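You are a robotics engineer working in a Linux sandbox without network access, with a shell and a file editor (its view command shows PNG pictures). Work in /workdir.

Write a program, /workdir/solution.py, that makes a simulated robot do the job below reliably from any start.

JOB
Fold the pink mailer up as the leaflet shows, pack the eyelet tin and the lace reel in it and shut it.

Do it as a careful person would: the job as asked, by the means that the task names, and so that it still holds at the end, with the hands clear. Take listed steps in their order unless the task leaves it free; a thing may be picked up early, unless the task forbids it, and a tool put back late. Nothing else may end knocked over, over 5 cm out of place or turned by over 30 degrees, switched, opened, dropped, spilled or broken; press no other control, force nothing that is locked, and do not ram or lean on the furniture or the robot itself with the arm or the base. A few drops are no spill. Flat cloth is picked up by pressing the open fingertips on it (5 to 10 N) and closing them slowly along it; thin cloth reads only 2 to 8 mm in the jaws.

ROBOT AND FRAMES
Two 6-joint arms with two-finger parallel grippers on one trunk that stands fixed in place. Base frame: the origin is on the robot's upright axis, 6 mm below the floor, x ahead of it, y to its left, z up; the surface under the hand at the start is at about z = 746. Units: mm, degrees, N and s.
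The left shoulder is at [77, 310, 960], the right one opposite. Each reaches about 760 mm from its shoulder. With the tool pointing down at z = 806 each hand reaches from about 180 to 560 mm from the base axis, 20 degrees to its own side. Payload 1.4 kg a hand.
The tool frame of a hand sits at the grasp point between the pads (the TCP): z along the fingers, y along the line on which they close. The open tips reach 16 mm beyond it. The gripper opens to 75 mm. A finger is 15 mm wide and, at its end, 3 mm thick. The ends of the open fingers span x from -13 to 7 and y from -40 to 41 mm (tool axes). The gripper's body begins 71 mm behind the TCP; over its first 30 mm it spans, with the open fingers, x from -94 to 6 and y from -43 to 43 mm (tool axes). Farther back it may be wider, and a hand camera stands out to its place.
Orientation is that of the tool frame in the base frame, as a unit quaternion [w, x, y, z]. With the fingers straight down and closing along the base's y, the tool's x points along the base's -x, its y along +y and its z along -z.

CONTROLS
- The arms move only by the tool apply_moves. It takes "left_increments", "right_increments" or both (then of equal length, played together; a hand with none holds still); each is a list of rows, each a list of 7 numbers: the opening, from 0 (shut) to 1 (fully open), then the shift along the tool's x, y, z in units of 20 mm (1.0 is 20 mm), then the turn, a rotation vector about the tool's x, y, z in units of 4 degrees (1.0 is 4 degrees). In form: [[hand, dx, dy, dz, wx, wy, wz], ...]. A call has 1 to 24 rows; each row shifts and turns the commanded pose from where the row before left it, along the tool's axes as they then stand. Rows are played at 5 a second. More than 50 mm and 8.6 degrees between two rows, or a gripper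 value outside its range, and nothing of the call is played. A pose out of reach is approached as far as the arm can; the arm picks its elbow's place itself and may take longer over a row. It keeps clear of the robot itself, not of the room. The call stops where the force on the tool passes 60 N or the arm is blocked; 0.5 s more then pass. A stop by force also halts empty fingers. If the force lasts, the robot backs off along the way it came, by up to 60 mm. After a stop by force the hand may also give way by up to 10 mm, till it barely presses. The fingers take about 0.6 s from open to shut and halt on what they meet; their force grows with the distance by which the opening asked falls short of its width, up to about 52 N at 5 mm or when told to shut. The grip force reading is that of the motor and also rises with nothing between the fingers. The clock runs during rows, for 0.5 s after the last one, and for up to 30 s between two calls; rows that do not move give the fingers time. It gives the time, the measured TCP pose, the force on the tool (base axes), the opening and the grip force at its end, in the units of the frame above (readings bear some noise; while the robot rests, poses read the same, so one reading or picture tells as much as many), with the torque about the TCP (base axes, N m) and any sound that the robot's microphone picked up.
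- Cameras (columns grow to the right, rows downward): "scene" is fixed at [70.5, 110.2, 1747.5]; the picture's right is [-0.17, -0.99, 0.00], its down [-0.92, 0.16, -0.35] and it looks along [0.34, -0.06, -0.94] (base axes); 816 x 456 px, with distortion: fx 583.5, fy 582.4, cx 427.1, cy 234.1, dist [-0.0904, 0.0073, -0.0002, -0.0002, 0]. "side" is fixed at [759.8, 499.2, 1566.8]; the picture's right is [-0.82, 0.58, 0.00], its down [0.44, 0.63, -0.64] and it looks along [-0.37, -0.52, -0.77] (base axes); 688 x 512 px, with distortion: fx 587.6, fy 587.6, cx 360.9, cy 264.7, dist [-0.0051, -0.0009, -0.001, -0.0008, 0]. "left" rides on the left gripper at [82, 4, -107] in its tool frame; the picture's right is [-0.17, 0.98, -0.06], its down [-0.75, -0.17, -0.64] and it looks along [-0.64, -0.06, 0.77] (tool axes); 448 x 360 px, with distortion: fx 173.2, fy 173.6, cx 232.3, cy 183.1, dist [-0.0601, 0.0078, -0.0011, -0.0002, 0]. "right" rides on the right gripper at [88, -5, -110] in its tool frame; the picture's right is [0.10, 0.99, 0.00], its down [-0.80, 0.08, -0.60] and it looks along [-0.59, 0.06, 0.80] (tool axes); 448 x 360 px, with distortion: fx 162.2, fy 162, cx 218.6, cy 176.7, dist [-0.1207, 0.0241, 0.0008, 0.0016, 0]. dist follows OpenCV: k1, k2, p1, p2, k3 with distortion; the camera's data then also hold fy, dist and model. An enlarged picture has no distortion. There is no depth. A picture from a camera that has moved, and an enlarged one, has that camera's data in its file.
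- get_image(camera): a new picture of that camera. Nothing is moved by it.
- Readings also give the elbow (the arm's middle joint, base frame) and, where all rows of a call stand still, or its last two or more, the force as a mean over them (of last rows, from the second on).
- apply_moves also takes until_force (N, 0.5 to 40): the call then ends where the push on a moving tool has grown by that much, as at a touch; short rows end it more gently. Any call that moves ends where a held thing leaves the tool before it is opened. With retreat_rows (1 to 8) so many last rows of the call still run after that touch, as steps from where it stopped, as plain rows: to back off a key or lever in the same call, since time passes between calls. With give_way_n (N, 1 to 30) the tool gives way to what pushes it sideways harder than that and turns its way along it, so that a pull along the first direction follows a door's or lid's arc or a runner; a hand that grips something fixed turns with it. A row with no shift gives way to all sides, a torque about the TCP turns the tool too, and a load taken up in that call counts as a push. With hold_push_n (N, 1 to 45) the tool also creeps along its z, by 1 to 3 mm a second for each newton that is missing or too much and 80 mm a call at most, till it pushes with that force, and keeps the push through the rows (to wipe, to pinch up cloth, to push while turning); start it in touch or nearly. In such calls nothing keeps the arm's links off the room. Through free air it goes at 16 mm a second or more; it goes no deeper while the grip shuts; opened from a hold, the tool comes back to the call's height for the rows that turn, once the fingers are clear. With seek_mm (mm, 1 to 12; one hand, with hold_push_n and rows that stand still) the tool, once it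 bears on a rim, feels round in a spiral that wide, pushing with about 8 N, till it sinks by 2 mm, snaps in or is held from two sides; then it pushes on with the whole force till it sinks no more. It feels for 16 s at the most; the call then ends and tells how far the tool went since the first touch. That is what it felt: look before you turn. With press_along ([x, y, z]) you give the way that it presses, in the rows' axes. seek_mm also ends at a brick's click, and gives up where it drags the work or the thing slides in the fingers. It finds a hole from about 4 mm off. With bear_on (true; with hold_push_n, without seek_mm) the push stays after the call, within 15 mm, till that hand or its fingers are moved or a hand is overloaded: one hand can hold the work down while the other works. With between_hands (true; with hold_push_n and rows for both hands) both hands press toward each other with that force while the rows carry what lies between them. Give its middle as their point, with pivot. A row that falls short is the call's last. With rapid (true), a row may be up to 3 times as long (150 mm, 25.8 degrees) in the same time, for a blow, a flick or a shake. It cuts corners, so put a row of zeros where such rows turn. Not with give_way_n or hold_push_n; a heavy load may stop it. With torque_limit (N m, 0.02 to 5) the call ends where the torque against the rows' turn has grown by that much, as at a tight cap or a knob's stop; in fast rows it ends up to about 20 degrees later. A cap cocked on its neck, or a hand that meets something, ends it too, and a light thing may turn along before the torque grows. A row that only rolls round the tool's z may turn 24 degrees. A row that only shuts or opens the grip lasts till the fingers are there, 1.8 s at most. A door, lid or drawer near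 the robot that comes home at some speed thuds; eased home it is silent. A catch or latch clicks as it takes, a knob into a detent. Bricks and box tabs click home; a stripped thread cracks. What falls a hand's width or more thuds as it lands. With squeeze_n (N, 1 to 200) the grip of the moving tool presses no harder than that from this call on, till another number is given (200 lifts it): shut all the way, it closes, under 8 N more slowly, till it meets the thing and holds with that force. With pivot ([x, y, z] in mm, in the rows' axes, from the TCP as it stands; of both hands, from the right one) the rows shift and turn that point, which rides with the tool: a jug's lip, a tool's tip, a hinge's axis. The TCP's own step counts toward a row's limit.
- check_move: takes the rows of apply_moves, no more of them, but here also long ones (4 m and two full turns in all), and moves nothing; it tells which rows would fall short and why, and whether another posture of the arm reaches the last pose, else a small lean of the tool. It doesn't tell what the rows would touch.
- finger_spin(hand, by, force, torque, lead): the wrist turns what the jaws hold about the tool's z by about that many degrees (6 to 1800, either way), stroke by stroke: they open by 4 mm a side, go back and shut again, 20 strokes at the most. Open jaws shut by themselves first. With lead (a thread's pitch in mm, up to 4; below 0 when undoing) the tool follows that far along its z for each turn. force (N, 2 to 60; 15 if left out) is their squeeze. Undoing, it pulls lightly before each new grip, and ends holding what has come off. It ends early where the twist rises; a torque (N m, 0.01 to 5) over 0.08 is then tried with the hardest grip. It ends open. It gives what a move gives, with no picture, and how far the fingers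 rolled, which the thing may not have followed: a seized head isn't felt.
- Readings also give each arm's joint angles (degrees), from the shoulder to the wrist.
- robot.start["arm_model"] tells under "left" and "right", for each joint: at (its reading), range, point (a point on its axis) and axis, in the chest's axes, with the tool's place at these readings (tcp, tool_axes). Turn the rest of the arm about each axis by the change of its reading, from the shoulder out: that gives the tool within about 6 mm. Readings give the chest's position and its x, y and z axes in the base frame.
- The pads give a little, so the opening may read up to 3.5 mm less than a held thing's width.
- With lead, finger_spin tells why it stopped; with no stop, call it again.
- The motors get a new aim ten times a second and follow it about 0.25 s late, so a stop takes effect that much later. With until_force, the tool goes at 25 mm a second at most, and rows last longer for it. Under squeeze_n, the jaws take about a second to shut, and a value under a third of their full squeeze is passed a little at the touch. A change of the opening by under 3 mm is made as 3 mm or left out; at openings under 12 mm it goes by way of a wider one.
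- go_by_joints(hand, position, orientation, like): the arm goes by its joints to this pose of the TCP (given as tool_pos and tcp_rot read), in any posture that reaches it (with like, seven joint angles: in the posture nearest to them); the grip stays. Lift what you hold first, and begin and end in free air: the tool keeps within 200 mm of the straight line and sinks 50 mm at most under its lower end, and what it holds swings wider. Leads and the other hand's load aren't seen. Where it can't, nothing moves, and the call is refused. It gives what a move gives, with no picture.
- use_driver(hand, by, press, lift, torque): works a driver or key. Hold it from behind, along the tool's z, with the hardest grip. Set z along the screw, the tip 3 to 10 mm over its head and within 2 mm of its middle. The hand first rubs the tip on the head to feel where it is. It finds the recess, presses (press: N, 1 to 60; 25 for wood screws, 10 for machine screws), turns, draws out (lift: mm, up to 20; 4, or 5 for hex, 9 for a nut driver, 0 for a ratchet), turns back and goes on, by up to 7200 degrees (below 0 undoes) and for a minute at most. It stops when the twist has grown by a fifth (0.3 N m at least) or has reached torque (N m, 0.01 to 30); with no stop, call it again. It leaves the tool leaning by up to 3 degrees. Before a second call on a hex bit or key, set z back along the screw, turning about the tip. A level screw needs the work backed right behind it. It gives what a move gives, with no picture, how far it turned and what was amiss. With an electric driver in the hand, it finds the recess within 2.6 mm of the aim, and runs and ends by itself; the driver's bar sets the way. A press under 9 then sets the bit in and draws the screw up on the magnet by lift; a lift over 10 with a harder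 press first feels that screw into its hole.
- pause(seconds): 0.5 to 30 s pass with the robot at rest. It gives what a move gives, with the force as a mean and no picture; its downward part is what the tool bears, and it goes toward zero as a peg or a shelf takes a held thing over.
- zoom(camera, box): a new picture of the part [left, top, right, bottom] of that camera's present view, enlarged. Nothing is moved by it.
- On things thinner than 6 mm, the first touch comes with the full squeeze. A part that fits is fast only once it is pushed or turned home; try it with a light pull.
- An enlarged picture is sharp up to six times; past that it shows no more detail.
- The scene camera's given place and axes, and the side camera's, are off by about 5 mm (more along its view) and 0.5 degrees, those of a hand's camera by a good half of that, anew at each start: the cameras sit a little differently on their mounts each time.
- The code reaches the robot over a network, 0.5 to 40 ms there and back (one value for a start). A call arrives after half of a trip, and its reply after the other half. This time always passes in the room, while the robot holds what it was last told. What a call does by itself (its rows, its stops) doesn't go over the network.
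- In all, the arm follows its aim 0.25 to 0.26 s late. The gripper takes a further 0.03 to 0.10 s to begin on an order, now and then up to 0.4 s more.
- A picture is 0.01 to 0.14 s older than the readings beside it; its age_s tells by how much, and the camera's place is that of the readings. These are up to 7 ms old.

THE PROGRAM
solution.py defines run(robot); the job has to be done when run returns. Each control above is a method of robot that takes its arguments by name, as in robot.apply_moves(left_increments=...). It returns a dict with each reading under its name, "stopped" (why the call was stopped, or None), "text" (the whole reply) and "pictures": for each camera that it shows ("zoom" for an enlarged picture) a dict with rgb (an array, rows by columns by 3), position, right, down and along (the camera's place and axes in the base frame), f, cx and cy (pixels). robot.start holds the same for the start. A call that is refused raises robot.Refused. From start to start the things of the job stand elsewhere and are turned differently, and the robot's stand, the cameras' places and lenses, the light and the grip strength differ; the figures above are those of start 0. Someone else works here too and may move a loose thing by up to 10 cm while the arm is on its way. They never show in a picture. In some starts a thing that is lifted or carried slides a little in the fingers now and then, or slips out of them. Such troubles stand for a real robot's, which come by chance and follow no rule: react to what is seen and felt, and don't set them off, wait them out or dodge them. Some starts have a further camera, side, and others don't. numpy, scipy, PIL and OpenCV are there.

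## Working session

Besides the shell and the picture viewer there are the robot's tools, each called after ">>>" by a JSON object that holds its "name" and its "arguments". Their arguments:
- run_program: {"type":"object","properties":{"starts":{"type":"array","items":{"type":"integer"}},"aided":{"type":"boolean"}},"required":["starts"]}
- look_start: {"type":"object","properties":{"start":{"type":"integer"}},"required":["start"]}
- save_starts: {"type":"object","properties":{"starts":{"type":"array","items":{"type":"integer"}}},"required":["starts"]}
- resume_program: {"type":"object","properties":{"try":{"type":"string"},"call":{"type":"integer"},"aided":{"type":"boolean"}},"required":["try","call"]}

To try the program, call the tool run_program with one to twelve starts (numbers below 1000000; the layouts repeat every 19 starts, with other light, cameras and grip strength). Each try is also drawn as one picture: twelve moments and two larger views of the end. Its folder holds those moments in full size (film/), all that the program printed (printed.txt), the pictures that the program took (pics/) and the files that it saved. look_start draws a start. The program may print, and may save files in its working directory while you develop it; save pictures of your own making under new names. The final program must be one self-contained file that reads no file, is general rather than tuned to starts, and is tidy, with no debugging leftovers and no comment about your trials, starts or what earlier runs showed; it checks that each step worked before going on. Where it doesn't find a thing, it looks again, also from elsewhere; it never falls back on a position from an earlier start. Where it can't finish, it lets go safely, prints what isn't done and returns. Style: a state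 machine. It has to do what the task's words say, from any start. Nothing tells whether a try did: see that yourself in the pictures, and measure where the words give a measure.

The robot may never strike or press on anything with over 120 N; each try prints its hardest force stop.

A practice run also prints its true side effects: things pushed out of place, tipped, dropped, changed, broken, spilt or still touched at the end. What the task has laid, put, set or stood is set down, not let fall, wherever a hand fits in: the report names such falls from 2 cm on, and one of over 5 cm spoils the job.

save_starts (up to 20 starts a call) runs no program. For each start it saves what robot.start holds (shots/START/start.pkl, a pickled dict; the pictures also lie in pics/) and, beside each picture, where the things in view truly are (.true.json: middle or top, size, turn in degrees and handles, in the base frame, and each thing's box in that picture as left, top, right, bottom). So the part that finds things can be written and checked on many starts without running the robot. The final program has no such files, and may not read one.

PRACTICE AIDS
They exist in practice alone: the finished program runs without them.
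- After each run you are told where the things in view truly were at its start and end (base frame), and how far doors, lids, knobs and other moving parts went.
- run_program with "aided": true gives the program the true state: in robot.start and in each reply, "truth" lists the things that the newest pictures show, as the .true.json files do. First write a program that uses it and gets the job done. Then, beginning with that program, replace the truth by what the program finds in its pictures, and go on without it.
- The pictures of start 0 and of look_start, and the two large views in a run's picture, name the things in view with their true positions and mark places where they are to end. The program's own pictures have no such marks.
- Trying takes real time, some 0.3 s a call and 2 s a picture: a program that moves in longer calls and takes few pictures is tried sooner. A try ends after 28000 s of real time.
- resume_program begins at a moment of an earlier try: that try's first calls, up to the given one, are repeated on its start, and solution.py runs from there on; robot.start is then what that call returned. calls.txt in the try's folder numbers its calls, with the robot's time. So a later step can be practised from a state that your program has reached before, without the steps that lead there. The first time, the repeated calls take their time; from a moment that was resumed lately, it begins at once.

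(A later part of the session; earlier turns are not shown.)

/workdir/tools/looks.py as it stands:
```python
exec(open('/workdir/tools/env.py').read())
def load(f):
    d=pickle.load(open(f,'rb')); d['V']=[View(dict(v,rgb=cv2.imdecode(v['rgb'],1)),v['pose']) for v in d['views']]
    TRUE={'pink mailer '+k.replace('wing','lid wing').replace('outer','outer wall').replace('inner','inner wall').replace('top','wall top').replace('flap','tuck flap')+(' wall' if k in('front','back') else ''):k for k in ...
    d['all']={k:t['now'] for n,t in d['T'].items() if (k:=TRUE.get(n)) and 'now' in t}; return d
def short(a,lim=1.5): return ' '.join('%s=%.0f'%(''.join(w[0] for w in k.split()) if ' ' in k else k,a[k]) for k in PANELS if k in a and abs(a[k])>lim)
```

View /workdir/v/m.png

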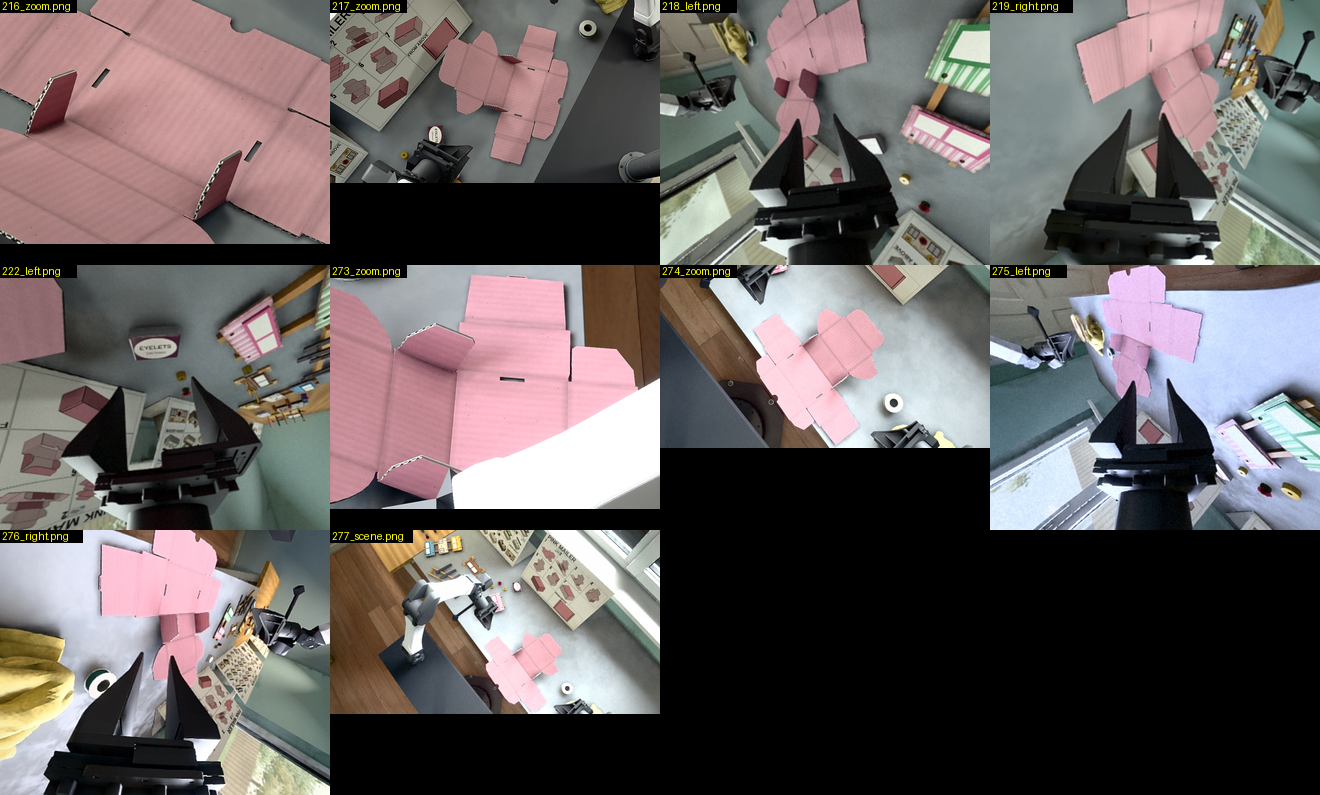

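```bash
cd /workdir && cat tools/ev.py src/c_utable.py; sed -n '/^class View/,/^def blank_rim/p' src/c_see.py | head -75
```

```text
exec(open('/workdir/tools/looks.py').read())
import multiprocessing as mp, os
cv2.setNumThreads(1)
def evid(d): 
    m=d['mailer'][:3,3]; return [Evidence(d['V'][0],m,True)]+[Evidence(v,m,False) for v in d['V'][1:]]
def spoil(d,f):
    if os.environ.get('SPOIL'):
        r=np.random.default_rng(int(f[-7:-4])); a=r.uniform(0,360); d['mailer']=frame(origin=(100*cos(a),100*sin(a),0))@d['mailer']@frame(turn(r.uniform(-30,30)*EZ))
def one(f):
    d=load(f); t=time.time(); spoil(d,f); E=evid(d); pose,ang=fit_mailer(E,d['mailer'],d['angles'],d['moved']); e=inverse(d['pose'])@pose; p=inverse(d['pose'])@d['mailer']
    for h in HANDS:
        for a in (ang,d['true']):
            if h+' top' in d['true'] and h+' inner' in d['true']: a[h+' inner']+=a[h+' top']; a[h+' top']=0
    if np.hypot(*e[:2,3])<2 and abs(e[1,0])<.02 and all(abs(ang[k]-a)<5 for k,a in d['true'].items()): return
    return '%s prior %s err %s %.1f | %s | %.1fs'%(f[5:-4].replace('start','').replace('look_',''),p[:2,3].round(),e[:2,3],turn_of(e[:3,:3])[2],' '.join('%s%s %.0f/%.0f'%('*'*(k in d['moved']),''.join(w[0] for w in k.split()) if ' ' in k else k,ang[k],a) for k,a in d['true'].items() if abs(ang[k]-a)>3.5),time.time()-t)
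def draw(d,pose,ang):
    ims=[]
    for E in evid(d):
        im=E.view.rgb.clip(0,255).astype('u1').copy(); im=cv2.resize(im,None,fx=2,fy=2); P=placed_panels(pose,ang); pts=[]
        for T,(*_,o) in zip(P,PANELS.values()): px=E.view.pixels(apply(T,o))*2+.5; pts.append(px); cv2.polylines(im,[np.round(px*16).astype('i4')],True,(0,255,0),1,cv2.LINE_AA,4)
        c=np.vstack(pts); lo=np.maximum(c.min(0)-40,0).astype(int); hi=(c.max(0)+40).astype(int); ev=np.dstack([E.card*127+128,E.card*127+128 if E.edges is None else E.edges*200+55,E.card*127+128]); ev=cv2.resize(ev,None,fx=2,fy=2)
        ims+=[im[lo[1]:hi[1],lo[0]:hi[0]],ev[lo[1]:hi[1],lo[0]:hi[0]]]
    return ims[::2]+ims[1::2]
if __name__=='__main__':
    if sys.argv[1]=='show':
        d=load(sys.argv[2]); pose,ang=fit_mailer(evid(d),d['mailer'],d['angles'],d['moved']); print(short(ang)); print(short(d['true'])); show(draw(d,pose,ang),3,450)
    else:
        for l in mp.Pool(2).imap(one,sys.argv[1:]):
            if l: print(l)


# ---------------------------------------------------------------- the table and the things on it

TABLE_PLAN = Plan((140, -560), (800, 560), 2)
CLUTTER_HEIGHT = 20
THING_HEIGHT = 17.5
Thing = namedtuple('Thing', 'match place yaw scale')


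def slopes(image):
    """The slope of an image on a plan, along x and along y."""
    return np.stack([cv2.Sobel(image, -1, 0, 1), cv2.Sobel(image, -1, 1, 0)], -1) / 8


def distance_from(mask):
    """For each cell of the table's plan how far it is from a mask; below 0 within it."""
    outside, inside = (cv2.distanceTransform(part.astype('u1'), cv2.DIST_L2, 5) for part in (mask == 0, mask > 0))
    return np.clip(outside - inside, -300, 300) * TABLE_PLAN.step


class Table:
    """Where the table top is bare, where other things stand on it, and where it ends."""

    def __init__(self, view, blank):
        self.height = blank[2, 3] - CARD / 2
        pixels = TABLE_PLAN.pixels(view, self.height)
        self.seen = view.holds(pixels)
        shades = np.log(sample(view.rgb, pixels) + 20)
        edges = np.linalg.norm(slopes(shades), axis=-1).max(-1) > 0.042
        edges = cv2.morphologyEx(edges.astype('u1'), cv2.MORPH_OPEN, np.ones((2, 2)))
        card = cv2.dilate(TABLE_PLAN.mask([apply(blank, outline) for *_, outline in PANELS.values()]), disc(4))
        smooth = cv2.morphologyEx((self.seen & (edges + card == 0)).astype('u1'), cv2.MORPH_OPEN, disc(4))
        parts = cv2.connectedComponents(smooth)[1]
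        beside = (cv2.dilate(card, disc(10)) & smooth) > 0
        tint = shades - np.median(shades[beside], 0)
        bare = np.isin(parts, parts[beside & (np.ptp(tint, axis=-1) < 0.05) & (abs(tint[..., 1]) < 0.3)])
        under_base = np.round(TABLE_PLAN.cells(apply(blank, PANELS['base'][3]))).astype('i4')
        hull = cv2.convexHull(np.vstack([cv2.findNonZero(bare.astype('u1')).reshape(-1, 2), under_base]))
        top = cv2.fillConvexPoly(np.zeros_like(card), hull, 1)
        self.from_edge = distance_from(top == 0)
        near_side = np.maximum.accumulate(top, 0) == 0
        clutter = self.seen & ~bare & ~near_side & (card == 0)
        self.clutter = cv2.morphologyEx(clutter.astype('u1'), cv2.MORPH_OPEN, disc(3))
        self.from_clutter = distance_from(self.clutter)

    def free(self, place):
        """Notes that what stands at a place is a thing of the job, not clutter."""
        self.clutter[np.linalg.norm(TABLE_PLAN.xy - place[:2], axis=-1) < 48] = 0
        self.clutter = cv2.morphologyEx(self.clutter, cv2.MORPH_OPEN, disc(3))
        self.from_clutter = distance_from(self.clutter)

    def look_up(self, distances, points):
        return sample(distances, np.clip(TABLE_PLAN.cells(points), 0, vec(*distances.shape[::-1]) - 1))

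    def gaps(self, points):
        """How far points are from the clutter, which is taken to be the higher the wider it is."""
        beside = self.look_up(self.from_clutter, points)
        return beside + np.maximum(points[:, 2] - self.height - CLUTTER_HEIGHT, 0)

    def inset(self, points):
        return self.look_up(self.from_edge, points)


def oval(half_length, half_width):
    angles = np.radians(np.arange(0, 360, 9))
    round_one = np.column_stack([np.cos(angles), np.sin(angles), 0 * angles])
    return round_one * (half_length, half_width, 0), unit(round_one * (half_width, half_length, 0))


# Outlines on a thing's top: points, outward normals, and whether it gets brighter (1), darker (-1) or either outward.
MARKINGS = {
    'lace reel': [(*oval(11.3, 11.3), 1), (*oval(25.8, 25.8), -1)],
    'eyelet tin': [(*oval(27.5, 18), -1), (*rim_of(vec((30, 21, 0), (-30, 21, 0), (-30, -21, 0), (30, -21, 0))), 0)],
}


def edge_ways(normals):
    """An edge's direction with its sense, and without it."""
    x, y = normals[..., 0], normals[..., 1]
    return np.stack([x, y, x * x - y * y, 2 * x * y], -1)


def marking(name, yaw, scale):
    """Points on a thing's outlines, and weights on the edge ways that are expected there."""
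    rotation = turn(yaw * EZ).T
    weights = [edge_ways(normals @ rotation) * (sense, sense, 1 - abs(sense), 1 - abs(sense)) / (2 * len(normals))
               for _, normals, sense in MARKINGS[name]]
    return scale * np.vstack([points for points, *_ in MARKINGS[name]]) @ rotation, np.vstack(weights)


def find_thing(view, table, name, middle=vec(470, 0), reach=560):
    """The best match for a thing within reach of a place. One that stands free counts for more."""
    plan = Plan(np.maximum(middle[:2] - reach, (120, -600)), np.minimum(middle[:2] + reach, (820, 600)), 2)
    top = table.height + THING_HEIGHT
    slope = slopes(np.log(sample(view.rgb[..., 1], plan.pixels(view, top)) + 20))
    steep = np.linalg.norm(slope, axis=-1, keepdims=True)
    ways = (edge_ways(unit(slope)) * steep / (steep + 0.02)).astype('f4')
    ring = cv2.circle(np.zeros((65, 65), 'f4'), (32, 32), 28, 1, 6)
    crowded = cv2.filter2D(sample(table.clutter, TABLE_PLAN.cells(plan.xy)).astype('f4'), -1, 0.3 * ring / ring.sum())
    found = []
    for yaw in range(0, 180, 12) if 'tin' in name else [0]:
        points, weights = marking(name, yaw, 1)
        template = np.zeros((41, 41, 4), 'f4')
        np.add.at(template, tuple(np.round(points[:, :2] / 2).astype(int).T + 20), weights)
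        _, match, _, (column, row) = cv2.minMaxLoc(cv2.matchTemplate(ways, template, cv2.TM_CCORR) - crowded[20:-20, 20:-20])
        found.append((match, *plan.xy[row + 20, column + 20], yaw, 1))

    def score(x):
        points, weights = marking(name, x[2], np.clip(x[3], 0.88, 1.12))
        return (sample(ways, plan.cells(points[:, :2] + x[:2])) * weights).sum() - sample(crowded, plan.cells([x]))[0]

    x = climb(score, vec(*max(found)[1:]), vec(1, 1, 3, 0.04), 10)
    return Thing(score(x), vec(*x[:2], table.height), x[2], np.clip(x[3], 0.88, 1.12))
class View:
    """A picture and the pose of its camera."""

    def __init__(self, picture, pose):
        self.pose = pose
        self.rgb = cv2.GaussianBlur(picture['rgb'].astype('f4'), (0, 0), 0.7)
        self.size = vec(*self.rgb.shape[1::-1])
        self.focal = vec(picture['f'], picture.get('fy', picture['f']))
        self.centre = vec(picture['cx'], picture['cy'])
        self.distortion = picture.get('dist')
        red, green, blue = cv2.split(self.rgb)
        self.pink = red - green + 1.2 * np.minimum(blue - green, 0)

    def pixels(self, points, pose=None):
        """Where points show; those that the lens doesn't take in land far outside the picture."""
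        local = apply(inverse(self.pose if pose is None else pose), points)
        flat = local[..., :2] / np.maximum(local[..., 2:], 5)
        if self.distortion is not None:
            k1, k2, p1, p2, k3 = self.distortion
            x, y = flat[..., 0], flat[..., 1]
            r = np.minimum(x * x + y * y, 2.5)
            gain = np.where(r < 2.5, 1 + k1 * r + k2 * r ** 2 + k3 * r ** 3, 3)
            flat = np.stack([x * gain + 2 * p1 * x * y + p2 * (r + 2 * x * x),
                             y * gain + 2 * p2 * x * y + p1 * (r + 2 * y * y)], -1)
        return self.centre + self.focal * flat

    def holds(self, pixels):
        return ((pixels > 1) & (pixels < self.size - 2)).all(-1)

    def box_round(self, points):
        pixels = self.pixels(points)
        return np.r_[np.maximum(pixels.min(0), 0), np.minimum(pixels.max(0), self.size)].tolist()


class Plan:
    """A grid over a level plane: rows run along x and columns along y."""

    def __init__(self, low, high, step):
        self.low, self.step = vec(*low), step
        self.xy = np.stack(np.meshgrid(*(np.arange(a, b, step) for a, b in zip(low, high)), indexing='ij'), -1)

    def pixels(self, view, height):
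        return view.pixels(np.dstack([self.xy, np.full(self.xy.shape[:2], height)]))

    def cells(self, points):
        return ((np.asarray(points)[..., :2] - self.low) / self.step)[..., ::-1]

    def mask(self, outlines):
        mask = np.zeros(self.xy.shape[:2], 'u1')
        for outline in outlines:
            cv2.fillPoly(mask, [np.round(self.cells(outline) * 16).astype('i4')], 1, shift=4)
        return mask


def disc(radius):
    return cv2.getStructuringElement(cv2.MORPH_ELLIPSE, (2 * int(radius) + 1,) * 2)


def find_flat_blank(view, middle, height):
    """The pose of the flat blank on a level plane, to some millimetres, and how well it matches."""
    plan, patch = Plan(middle - 620, middle + 620, 4), Plan((-292, -292), (293, 293), 4)
    pink = np.clip(sample(view.pink, plan.pixels(view, height)), 0, 50)
    best = (0, None)
    for yaw in range(-180, 180, 3):
        inside = patch.mask([outline @ turn(yaw * EZ).T for *_, outline in PANELS.values()])
        ring = cv2.dilate(inside, disc(6)) - inside
        match = cv2.matchTemplate(pink, (inside / inside.sum() - ring / ring.sum()).astype('f4'), cv2.TM_CCORR)
        _, score, _, (column, row) = cv2.minMaxLoc(match)
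        if score > best[0]:
            best = (score, frame(turn(yaw * EZ), (*plan.xy[row, column] + 292, height)))
    return best[::-1]


BLANK_PLAN = Plan((-130, -230), (280, 230), 0.5)
BLANK_PANELS = np.max([BLANK_PLAN.mask([outline]) * (k + 1) for k, (*_, outline) in enumerate(PANELS.values())], 0)
```

```bash
cd /workdir && python3 tools/ev.py show runs/077_start4/look_280.pkl
```

```text
back=41 flap=2 lfe=6 lbe=94 lw=2 rfe=8 rbe=93 rt=-4 ri=4
lbe=89 rbe=89
```

View /workdir/v/m.png

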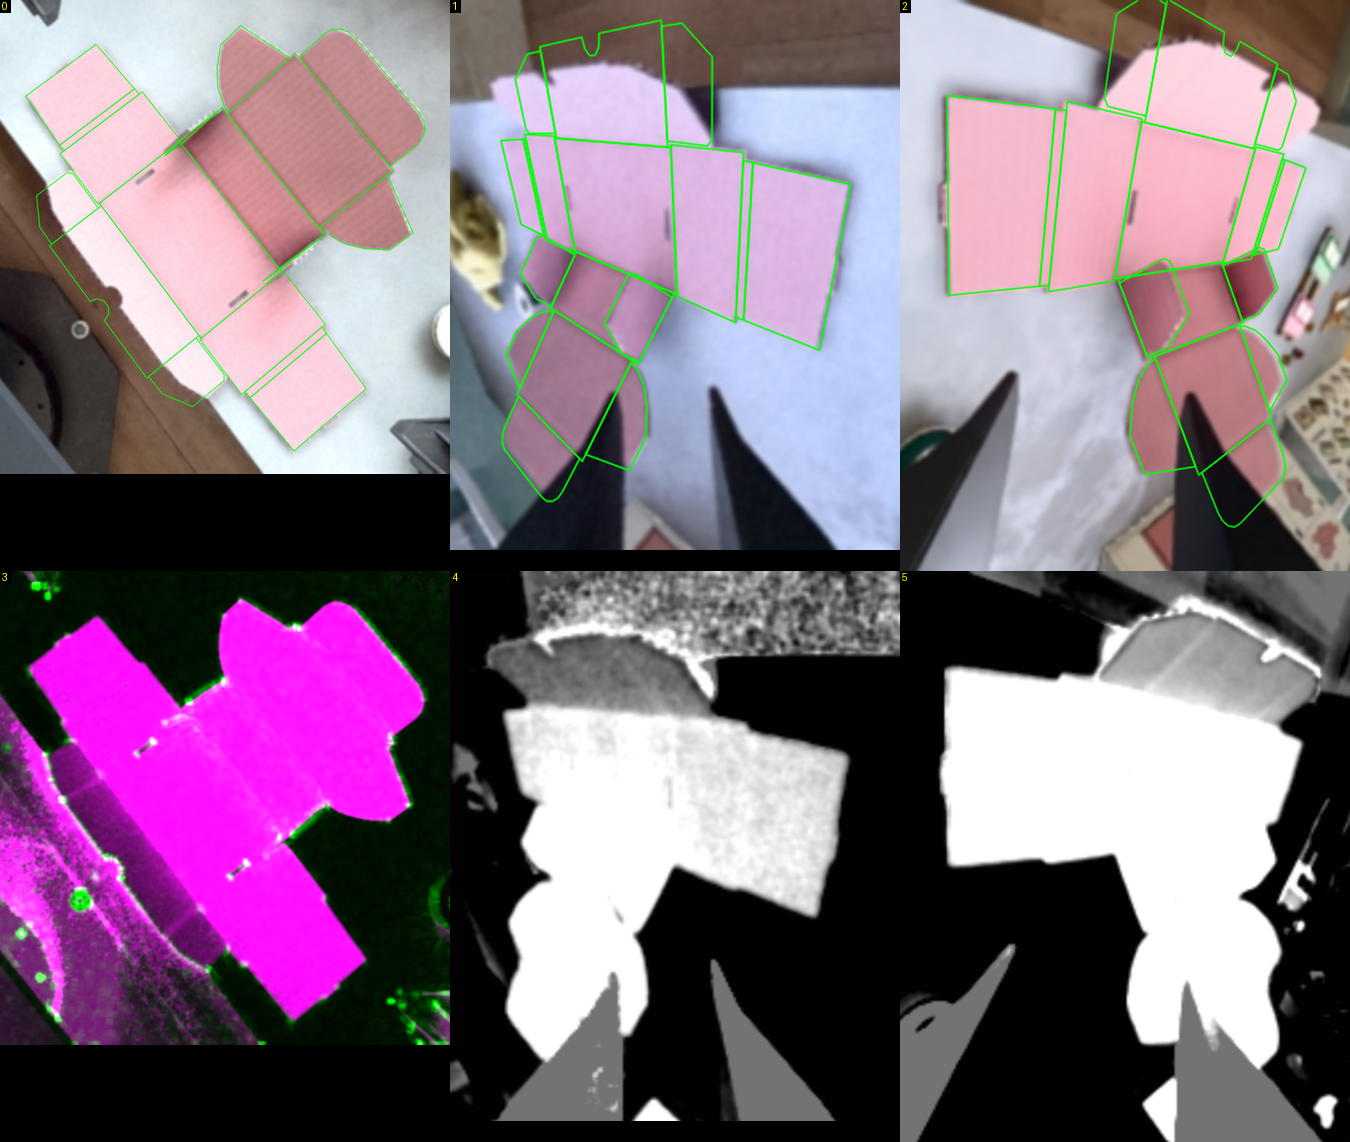

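```bash
cd /workdir && wc -l src/*.py
```

```text
  129 src/a_kin.py
   64 src/b_card.py
  142 src/c_see.py
  117 src/c_tfit.py
  114 src/c_utable.py
  230 src/d_arm.py
   77 src/e_cal.py
  148 src/g_job.py
  454 src/h_fold.py
  366 src/i_room.py
  114 src/j_lid.py
  152 src/z_run.py
 2107 total
```

```bash
cd /workdir && cat src/z_run.py src/d_arm.py
```

```text
# ---------------------------------------------------------------- the state machine

# What a state does, how to tell that it is done, the creases that it moves, how often it is tried,
# and for how many states from this one on the mailer's place is chosen.
State = namedtuple('State', 'act done moves tries plans', defaults=((), 4, 1))


def at_least(**least):
    return lambda job: all(job.angles[name] >= angle for name, angle in least.items())


def either(*tests):
    return lambda job: any(test(job) for test in tests)


def side_states(hand):
    """The states that fold one side of the mailer, with the hand of that side."""
    def by_hand(act):
        return lambda job: act(job, job.body.arms[hand])

    def folded(panel, angle, or_else):
        return either(at_least(**{f'{hand} {panel}': angle}), or_else), [f'{hand} {panel}']

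    def creased(job):
        return job.angles[wall[1]] + job.angles[wall[2]] >= (25 if job.angles[wall[0]] >= 35 else 75)

    wall = [f'{hand} {panel}' for panel in ('outer', 'top', 'inner')]
    locked = at_least(**{wall[0]: 82})
    return {
        'back ear': State(by_hand(fold_back_ear), *folded('back ear', 75, at_least(back=20)), 6, 3),
        'front ear': State(by_hand(fold_front_ear), *folded('front ear', 62, creased)),
        'outer wall': State(by_hand(lift_side_wall), either(creased, locked), wall),
        'inner wall': State(by_hand(lock_side_wall), locked, wall + ['back'], 5),
        'tab': State(by_hand(press_tab_home), lambda job: hand in job.pressed),
        'wing': State(by_hand(fold_wing), *folded('wing', 84, at_least(flap=25))),
    }


def packing(name):
    return State(lambda job: pack(job, name), lambda job: name in job.packed, tries=7, plans=0)


LEFT, RIGHT = side_states('left'), side_states('right')
STATES = {
    'find the blank': State(survey, lambda job: job.mailer is not None, plans=0),
    'fold a first ear': State(fold_first_ear, either(LEFT['back ear'].done, RIGHT['back ear'].done),
                              ['left back ear', 'right back ear'], 8),
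    'fold the left back ear': LEFT['back ear'],
    'fold the right back ear': RIGHT['back ear'],
    'set the base down': State(set_base_down, lambda job: job.angles['base'] < 10, ['base'], 6, 0),
    'raise the back wall': State(raise_back_wall, either(at_least(back=31), at_least(front=30)), ['back'], 5),
    'lift the front wall': State(raise_front_wall, at_least(front=30), ['base', 'front']),
    'stand the front wall up': State(fold_front_wall, at_least(front=74), ['front'], plans=9),
    'fold the right front ear': RIGHT['front ear'],
    'fold the left front ear': LEFT['front ear'],
    'raise the left outer wall': LEFT['outer wall'],
    'lock the left inner wall': LEFT['inner wall'],
    'press the left tab home': LEFT['tab'],
    'raise the right outer wall': RIGHT['outer wall'],
    'lock the right inner wall': RIGHT['inner wall'],
    'press the right tab home': RIGHT['tab'],
    'pack the eyelet tin': packing('eyelet tin'),
    'pack the lace reel': packing('lace reel'),
    'fold the left wing': LEFT['wing'],
    'fold the right wing': RIGHT['wing'],
    'crease the tuck flap': State(crease_flap, at_least(flap=38), ['flap']),
    'shut the lid': State(tuck_flap, at_least(lid=86, flap=80), ['lid', 'flap']),
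}


def states_left(job):
    return [name for name, state in STATES.items() if not state.done(job)]


def unless_done(state):
    return lambda job: state.done(job) or state.act(job)


def preparations(job, state, failures):
    """The names and acts of what has to come before a state: finding things, moving them aside, shifting the mailer."""
    if job.mailer is not None and not all(job.things.values()):
        yield 'look for the things', seek_things
    if not state.plans:
        return
    coming = [STATES[name] for name in states_left(job)[:1 if failures else state.plans]]
    rehearsal = Rehearsal(job, *(unless_done(later) for later in coming for _ in range(2) if later.plans))
    spot, back = job.mailer, inverse(job.mailer)
    if handles(job) and (margin := rehearsal.margin()) < 4 + 3 * failures:
        better, better_margin = best_spot(job, rehearsal)
        spot = better if better_margin > margin + 3 else spot
    card = job.card()
    low = card[card[:, 2] < job.table.height + THING_HEIGHT + 6]
    zone = np.vstack([apply(spot @ back, rehearsal.low_points()), *(apply(pose @ back, low) for pose in way_to(job, spot, 8))])
    for name, thing in job.loose_things().items():
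        behind_lid = job.angles['back'] < 60 and abs(thing.place[1] - HOME[1]) < 170
        if behind_lid or np.linalg.norm((zone - thing.place)[:, :2], axis=1).min() < THING_RADIUS[name] + 4:
            yield f'move the {name} aside', lambda job, name=name: set_aside(job, name, np.vstack([zone, low]))
    if spot is not job.mailer:
        yield 'shift the mailer', lambda job: shift_mailer(job, spot)
    if job.angles['back'] < 8 and np.linalg.norm(job.mailer[:3, 3] - job.calibrated_at) > 70:
        yield 'calibrate anew', lambda job: calibrate(job, job.mailer)


def let_go(job):
    """Eases both hands off whatever they touch, and draws them back and up."""
    body = job.body
    for _ in range(3):
        with contextlib.suppress(Trouble, job.robot.Refused):
            body.forget_moves()
            for arm in body.arms.values():
                arm.to(point=TIP, grip=max(arm.width + 7, 26), rows=3)
                with contextlib.suppress(Trouble):
                    arm.by(-40 * arm.goal[:3, 2] @ arm.work[:3, :3], pace=10)
                with contextlib.suppress(Trouble):
                    arm.by(70 * EZ)
            body.play(squeeze_n=200)
            return


def perform(job, name, act, moves):
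    """Carries an act out and looks at what came of it."""
    try:
        act(job)
        job.look(moves)
    except (Trouble, job.robot.Refused) as trouble:
        print(f'{name}: {trouble}')
        let_go(job)
        if job.mailer is not None:
            with contextlib.suppress(Trouble, job.robot.Refused):
                job.look(moves)


def work(job):
    """The machine's state is always the first one that the cameras don't show as done."""
    tries = Counter()
    while (left := states_left(job)) and tries[name := left[0]] < STATES[name].tries:
        state = STATES[name]
        for step, act in preparations(job, state, tries[name]):
            if tries[name, tries[name], step] < 3:
                tries[name, tries[name], step] += 1
                perform(job, step, act, ())
                break
        else:
            tries[name] += 1
            perform(job, name, state.act, state.moves)
    print('Not done: ' + ', '.join(left) if left else 'The mailer is folded, packed and shut.')


def run(robot):
    work(Job(robot))


# ---------------------------------------------------------------- moving the arms

TIP = vec(0, 0, 16)
NO_FORCE = vec(0, 0, 0)
STIFFNESS = vec(80, 80, 80, 10, 10, 10)
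FRICTION = vec(0.23, 0.23, 0.23, 0.42, 0.45, 0.38)
DROOP = vec(0, 0.015, 0.015, 0, 0, 0)
LINK_MASSES = (1.4, 0.9, 0.46, 0.4, 0.7)
CHEST_ROOM = 22


class Trouble(Exception):
    """A step can't go on as planned."""


def reading(reply, hand):
    w, x, y, z = reply[hand + '_tcp_rot']
    return frame(Rotation.from_quat([x, y, z, w]).as_matrix(), reply[hand + '_tool_pos'])


def blend(first, last, share, point=TIP):
    """A pose between two others, with the given point of the tool on a straight line."""
    rotation = first[:3, :3] @ turn(share * turn_of(first[:3, :3].T @ last[:3, :3]))
    return frame(rotation, (1 - share) * apply(first, point) + share * apply(last, point) - rotation @ point)


def rows_between(first, last, millimetres, degrees):
    step = inverse(first) @ last
    return int(np.ceil(max(np.linalg.norm(step[:3, 3]) / millimetres, np.linalg.norm(turn_of(step[:3, :3])) / degrees)))


def joint_torques(places, axes, point, force):
    return (np.cross(point - places, force) * axes).sum(1) / 1000


def weight_torques(hand, q):
    pose, places, axes = chain(hand, q)
    middles = [*(places[1:4] + places[2:5]) / 2, places[4], apply(pose, (-44, 0, -90))]
    return sum(joint_torques(places, axes, middle, -9.81 * mass * EZ) * (np.arange(6) <= link)
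               for link, (middle, mass) in enumerate(zip(middles, LINK_MASSES), 1))


def error_causes(hand, q, lag=np.zeros(6)):
    """What parts the true joint angles from their readings: offset, sag, play under weight, play when driven."""
    weight = weight_torques(hand, q)
    return np.array([np.ones(6), weight, np.tanh(weight / 0.05), np.tanh(lag / 0.1)])


class Arm:
    """One arm, its calibration and the moves that are queued for it."""

    def __init__(self, hand, start):
        self.hand, self.sign = hand, SIGN[hand]
        self.errors, self.stand = np.zeros((4, 6)), np.eye(4)
        self.read = self.commanded = self.aim = self.goal = reading(start, hand)
        self.mount = inverse(self.read) @ camera_pose(start['pictures'][hand])
        self.width = self.grip = min(start[hand + '_gripper_width'], 75)
        self.q, self.lead = joints_for(hand, self.read)[0], np.zeros(6)
        self.work, self.point, self.force = np.eye(4), TIP, NO_FORCE
        self.queue = []

    def joints(self):
        """The joint readings and the causes of their errors."""
        q = joints_for(self.hand, self.read)[0]
        return q, error_causes(self.hand, q, joints_for(self.hand, self.commanded)[0] - q)

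    def pose(self):
        q, causes = self.joints()
        return self.stand @ chain(self.hand, q + (self.errors * causes).sum(0))[0]

    def place(self):
        """Where the tool's working point is, in the frame of the work."""
        return apply(inverse(self.work) @ self.pose(), self.point)

    def lag(self):
        return apply(inverse(self.work) @ self.goal, self.point) - self.place()

    def joints_at(self, pose):
        """Joint angles for a pose, and how far they and their readings stay inside their limits."""
        q, room = joints_for(self.hand, inverse(self.stand) @ pose)
        return q, min(room, *(q - self.errors[0] - JOINT_LOW), *(JOINT_HIGH - q + self.errors[0]))

    def holds(self, least, most):
        return least < self.width < most

    def balls(self, q):
        middles, radii = arm_balls(self.hand, q)
        return apply(self.stand, middles), radii

    def joints_near(self, pose):
        """Joint angles for a pose; at the end of its reach the hand leans a little toward the shoulder."""
        tip = apply(pose, self.point)
        axis = unit(np.cross(tip - (60, 300 * self.sign, 0), EZ))
        for lean in np.arange(0, 12, 0.5):
            q, room = self.joints_at(about(tip, lean * axis) @ pose)
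            if room > 0:
                return q
        raise Trouble(f'the {self.hand} arm does not reach')

    def to(self, place=None, rotation=None, point=None, grip=None, force=NO_FORCE, pace=25, swing=7, rows=1):
        """Queues a straight move of the working point in the frame of the work, pushing with a force at its end."""
        self.point = self.point if point is None else vec(*point)
        self.grip = self.grip if grip is None else grip
        now = inverse(self.work) @ self.goal
        place = apply(now, self.point) if place is None else vec(*place)
        rotation = now[:3, :3] if rotation is None else rotation
        first, last = self.goal, self.work @ frame(rotation, place - rotation @ self.point)
        before, after = self.force, self.work[:3, :3] @ vec(*force)
        count = max(rows, rows_between(first, last, pace, swing))
        for share in np.arange(1, count + 1) / count:
            self.add(blend(first, last, share, self.point), before + share * (after - before), pace >= 40 and share < 1)

    def by(self, shift, **how):
        self.to(apply(inverse(self.work) @ self.goal, self.point) + shift, **how)

    def read_joints(self, q):
        """What the joints read where they truly have these angles, and the torques of the arm's weight."""
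        causes = error_causes(self.hand, q)
        return q - (self.errors * causes).sum(0), causes[1]

    def yielding(self, q, point, force):
        """How far the soft joints give way when a point of the tool pushes with a force."""
        pose, places, axes = chain(self.hand, q)
        return np.degrees(joint_torques(places, axes, apply(pose, point), force) / STIFFNESS)

    def add(self, goal, force, on_the_way):
        """Queues the command under which the arm comes to a pose and pushes there. A mere way may bend round the chest."""
        q, weight = self.read_joints(self.joints_near(goal))
        friction = FRICTION + 0.055 * abs(weight)
        self.lead = np.clip(self.lead + 8 * (q - self.q), -friction, friction)
        for share in (1, 0.8, 0.6, 0.3, 0):
            aim = q + self.lead + self.yielding(q, self.point, force * (share, share, 1)) - DROOP * weight
            if chest_gap(arm_balls(self.hand, aim)) > CHEST_ROOM:
                self.goal, self.force, self.q = goal, force, q
                self.queue.append((chain(self.hand, aim)[0], self.grip, q))
                return
        if not on_the_way:
            raise Trouble(f'the {self.hand} hand would come too near the chest')
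        self.add(frame(origin=(4, 0, 4)) @ goal, force, True)

    def row(self, aim, grip):
        step = inverse(self.commanded) @ aim
        self.commanded = aim
        return [float(np.clip(grip / 75, 0, 1)), *step[:3, 3] / 20, *turn_of(step[:3, :3]) / 4]


class Body:
    """Both arms and the calls that move them."""

    def __init__(self, robot):
        self.robot = robot
        self.arms = {hand: Arm(hand, robot.start) for hand in HANDS}
        self.left, self.right = self.arms.values()
        self.news = ''

    def take(self, reply):
        self.news += reply['text']
        for hand, arm in self.arms.items():
            arm.read, arm.width = reading(reply, hand), reply[hand + '_gripper_width']

    def pause(self, seconds):
        self.take(self.robot.pause(seconds=seconds))

    def check_apart(self):
        paths = [[arm.balls(2 * q - arm.read_joints(q)[0]) for *_, q in arm.queue or [(arm.q,)]] for arm in self.arms.values()]
        for row in range(max(map(len, paths))):
            if arm_gap(*(path[min(row, len(path) - 1)] for path in paths)) < -4:
                raise Trouble('the arms would meet')

    def play(self, loaded=False, **options):
        """Plays the queued moves of both arms together, and goes on where card only slipped in the fingers."""
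        self.check_apart()
        while self.left.queue or self.right.queue:
            moving = [arm for arm in self.arms.values() if arm.queue]
            rows, steps = {arm.hand: [] for arm in moving}, []
            for step in range(max(len(arm.queue) for arm in moving)):
                targets = [(arm, arm.commanded, *arm.queue[min(step, len(arm.queue) - 1)][:2]) for arm in moving]
                count = max(1, *(rows_between(first, last, 45, 8.4) for _, first, last, _ in targets))
                if len(steps) + count > 24:
                    break
                steps += [step] * count
                for arm, first, last, grip in targets:
                    rows[arm.hand] += [arm.row(blend(first, last, (k + 1) / count), grip) for k in range(count)]
            reply = self.robot.apply_moves(**{hand + '_increments': rows[hand] for hand in rows}, **options)
            self.take(reply)
            stop = re.search(r'row (\d+)', reply['stopped'] or '')
            played = steps[min(int(stop[1]), len(steps)) - 1 if stop else -1] + 1
            for arm in moving:
                arm.aim, arm.queue = arm.queue[:played][-1][0], arm.queue[played:]
            if reply['stopped']:
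                options = {}
                for arm in self.arms.values():
                    arm.commanded, arm.queue = arm.read, arm.queue or [(arm.aim, arm.grip, arm.q)]
                if loaded or 'left the tool' not in reply['stopped']:
                    raise Trouble(reply['stopped'])
            elif 'out of reach' in reply['text']:
                self.find_commanded()
                raise Trouble('an arm fell short of its aim')

    def find_commanded(self):
        """Makes the poses where the hands are the commanded ones."""
        for hand, arm in self.arms.items():
            x, y, z, w = Rotation.from_matrix(arm.read[:3, :3]).as_quat()
            arm.commanded = arm.read
            with contextlib.suppress(self.robot.Refused):
                self.take(self.robot.go_by_joints(hand=hand, position=arm.read[:3, 3].tolist(), orientation=[w, x, y, z]))

    def forget_moves(self):
        for arm in self.arms.values():
            arm.queue, arm.goal, arm.force, arm.q = [], arm.pose(), NO_FORCE, arm.joints()[0]


def sin(degrees):
    return np.sin(np.radians(degrees))


def cos(degrees):
    return np.cos(np.radians(degrees))


def across(arm, back=0, out=0):
    """The jaws close along y, the camera is toward the robot; the hand leans back and out to its own side."""
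    return turn(-arm.sign * out * EX) @ turn(-back * EY) @ DOWN


def along(arm, out=0, back=0):
    """The jaws close along x, the camera is on the outside; the hand leans out to its own side and back."""
    return turn(-back * EY) @ turn(-arm.sign * out * EX) @ turn(-arm.sign * 90 * EZ) @ DOWN
```

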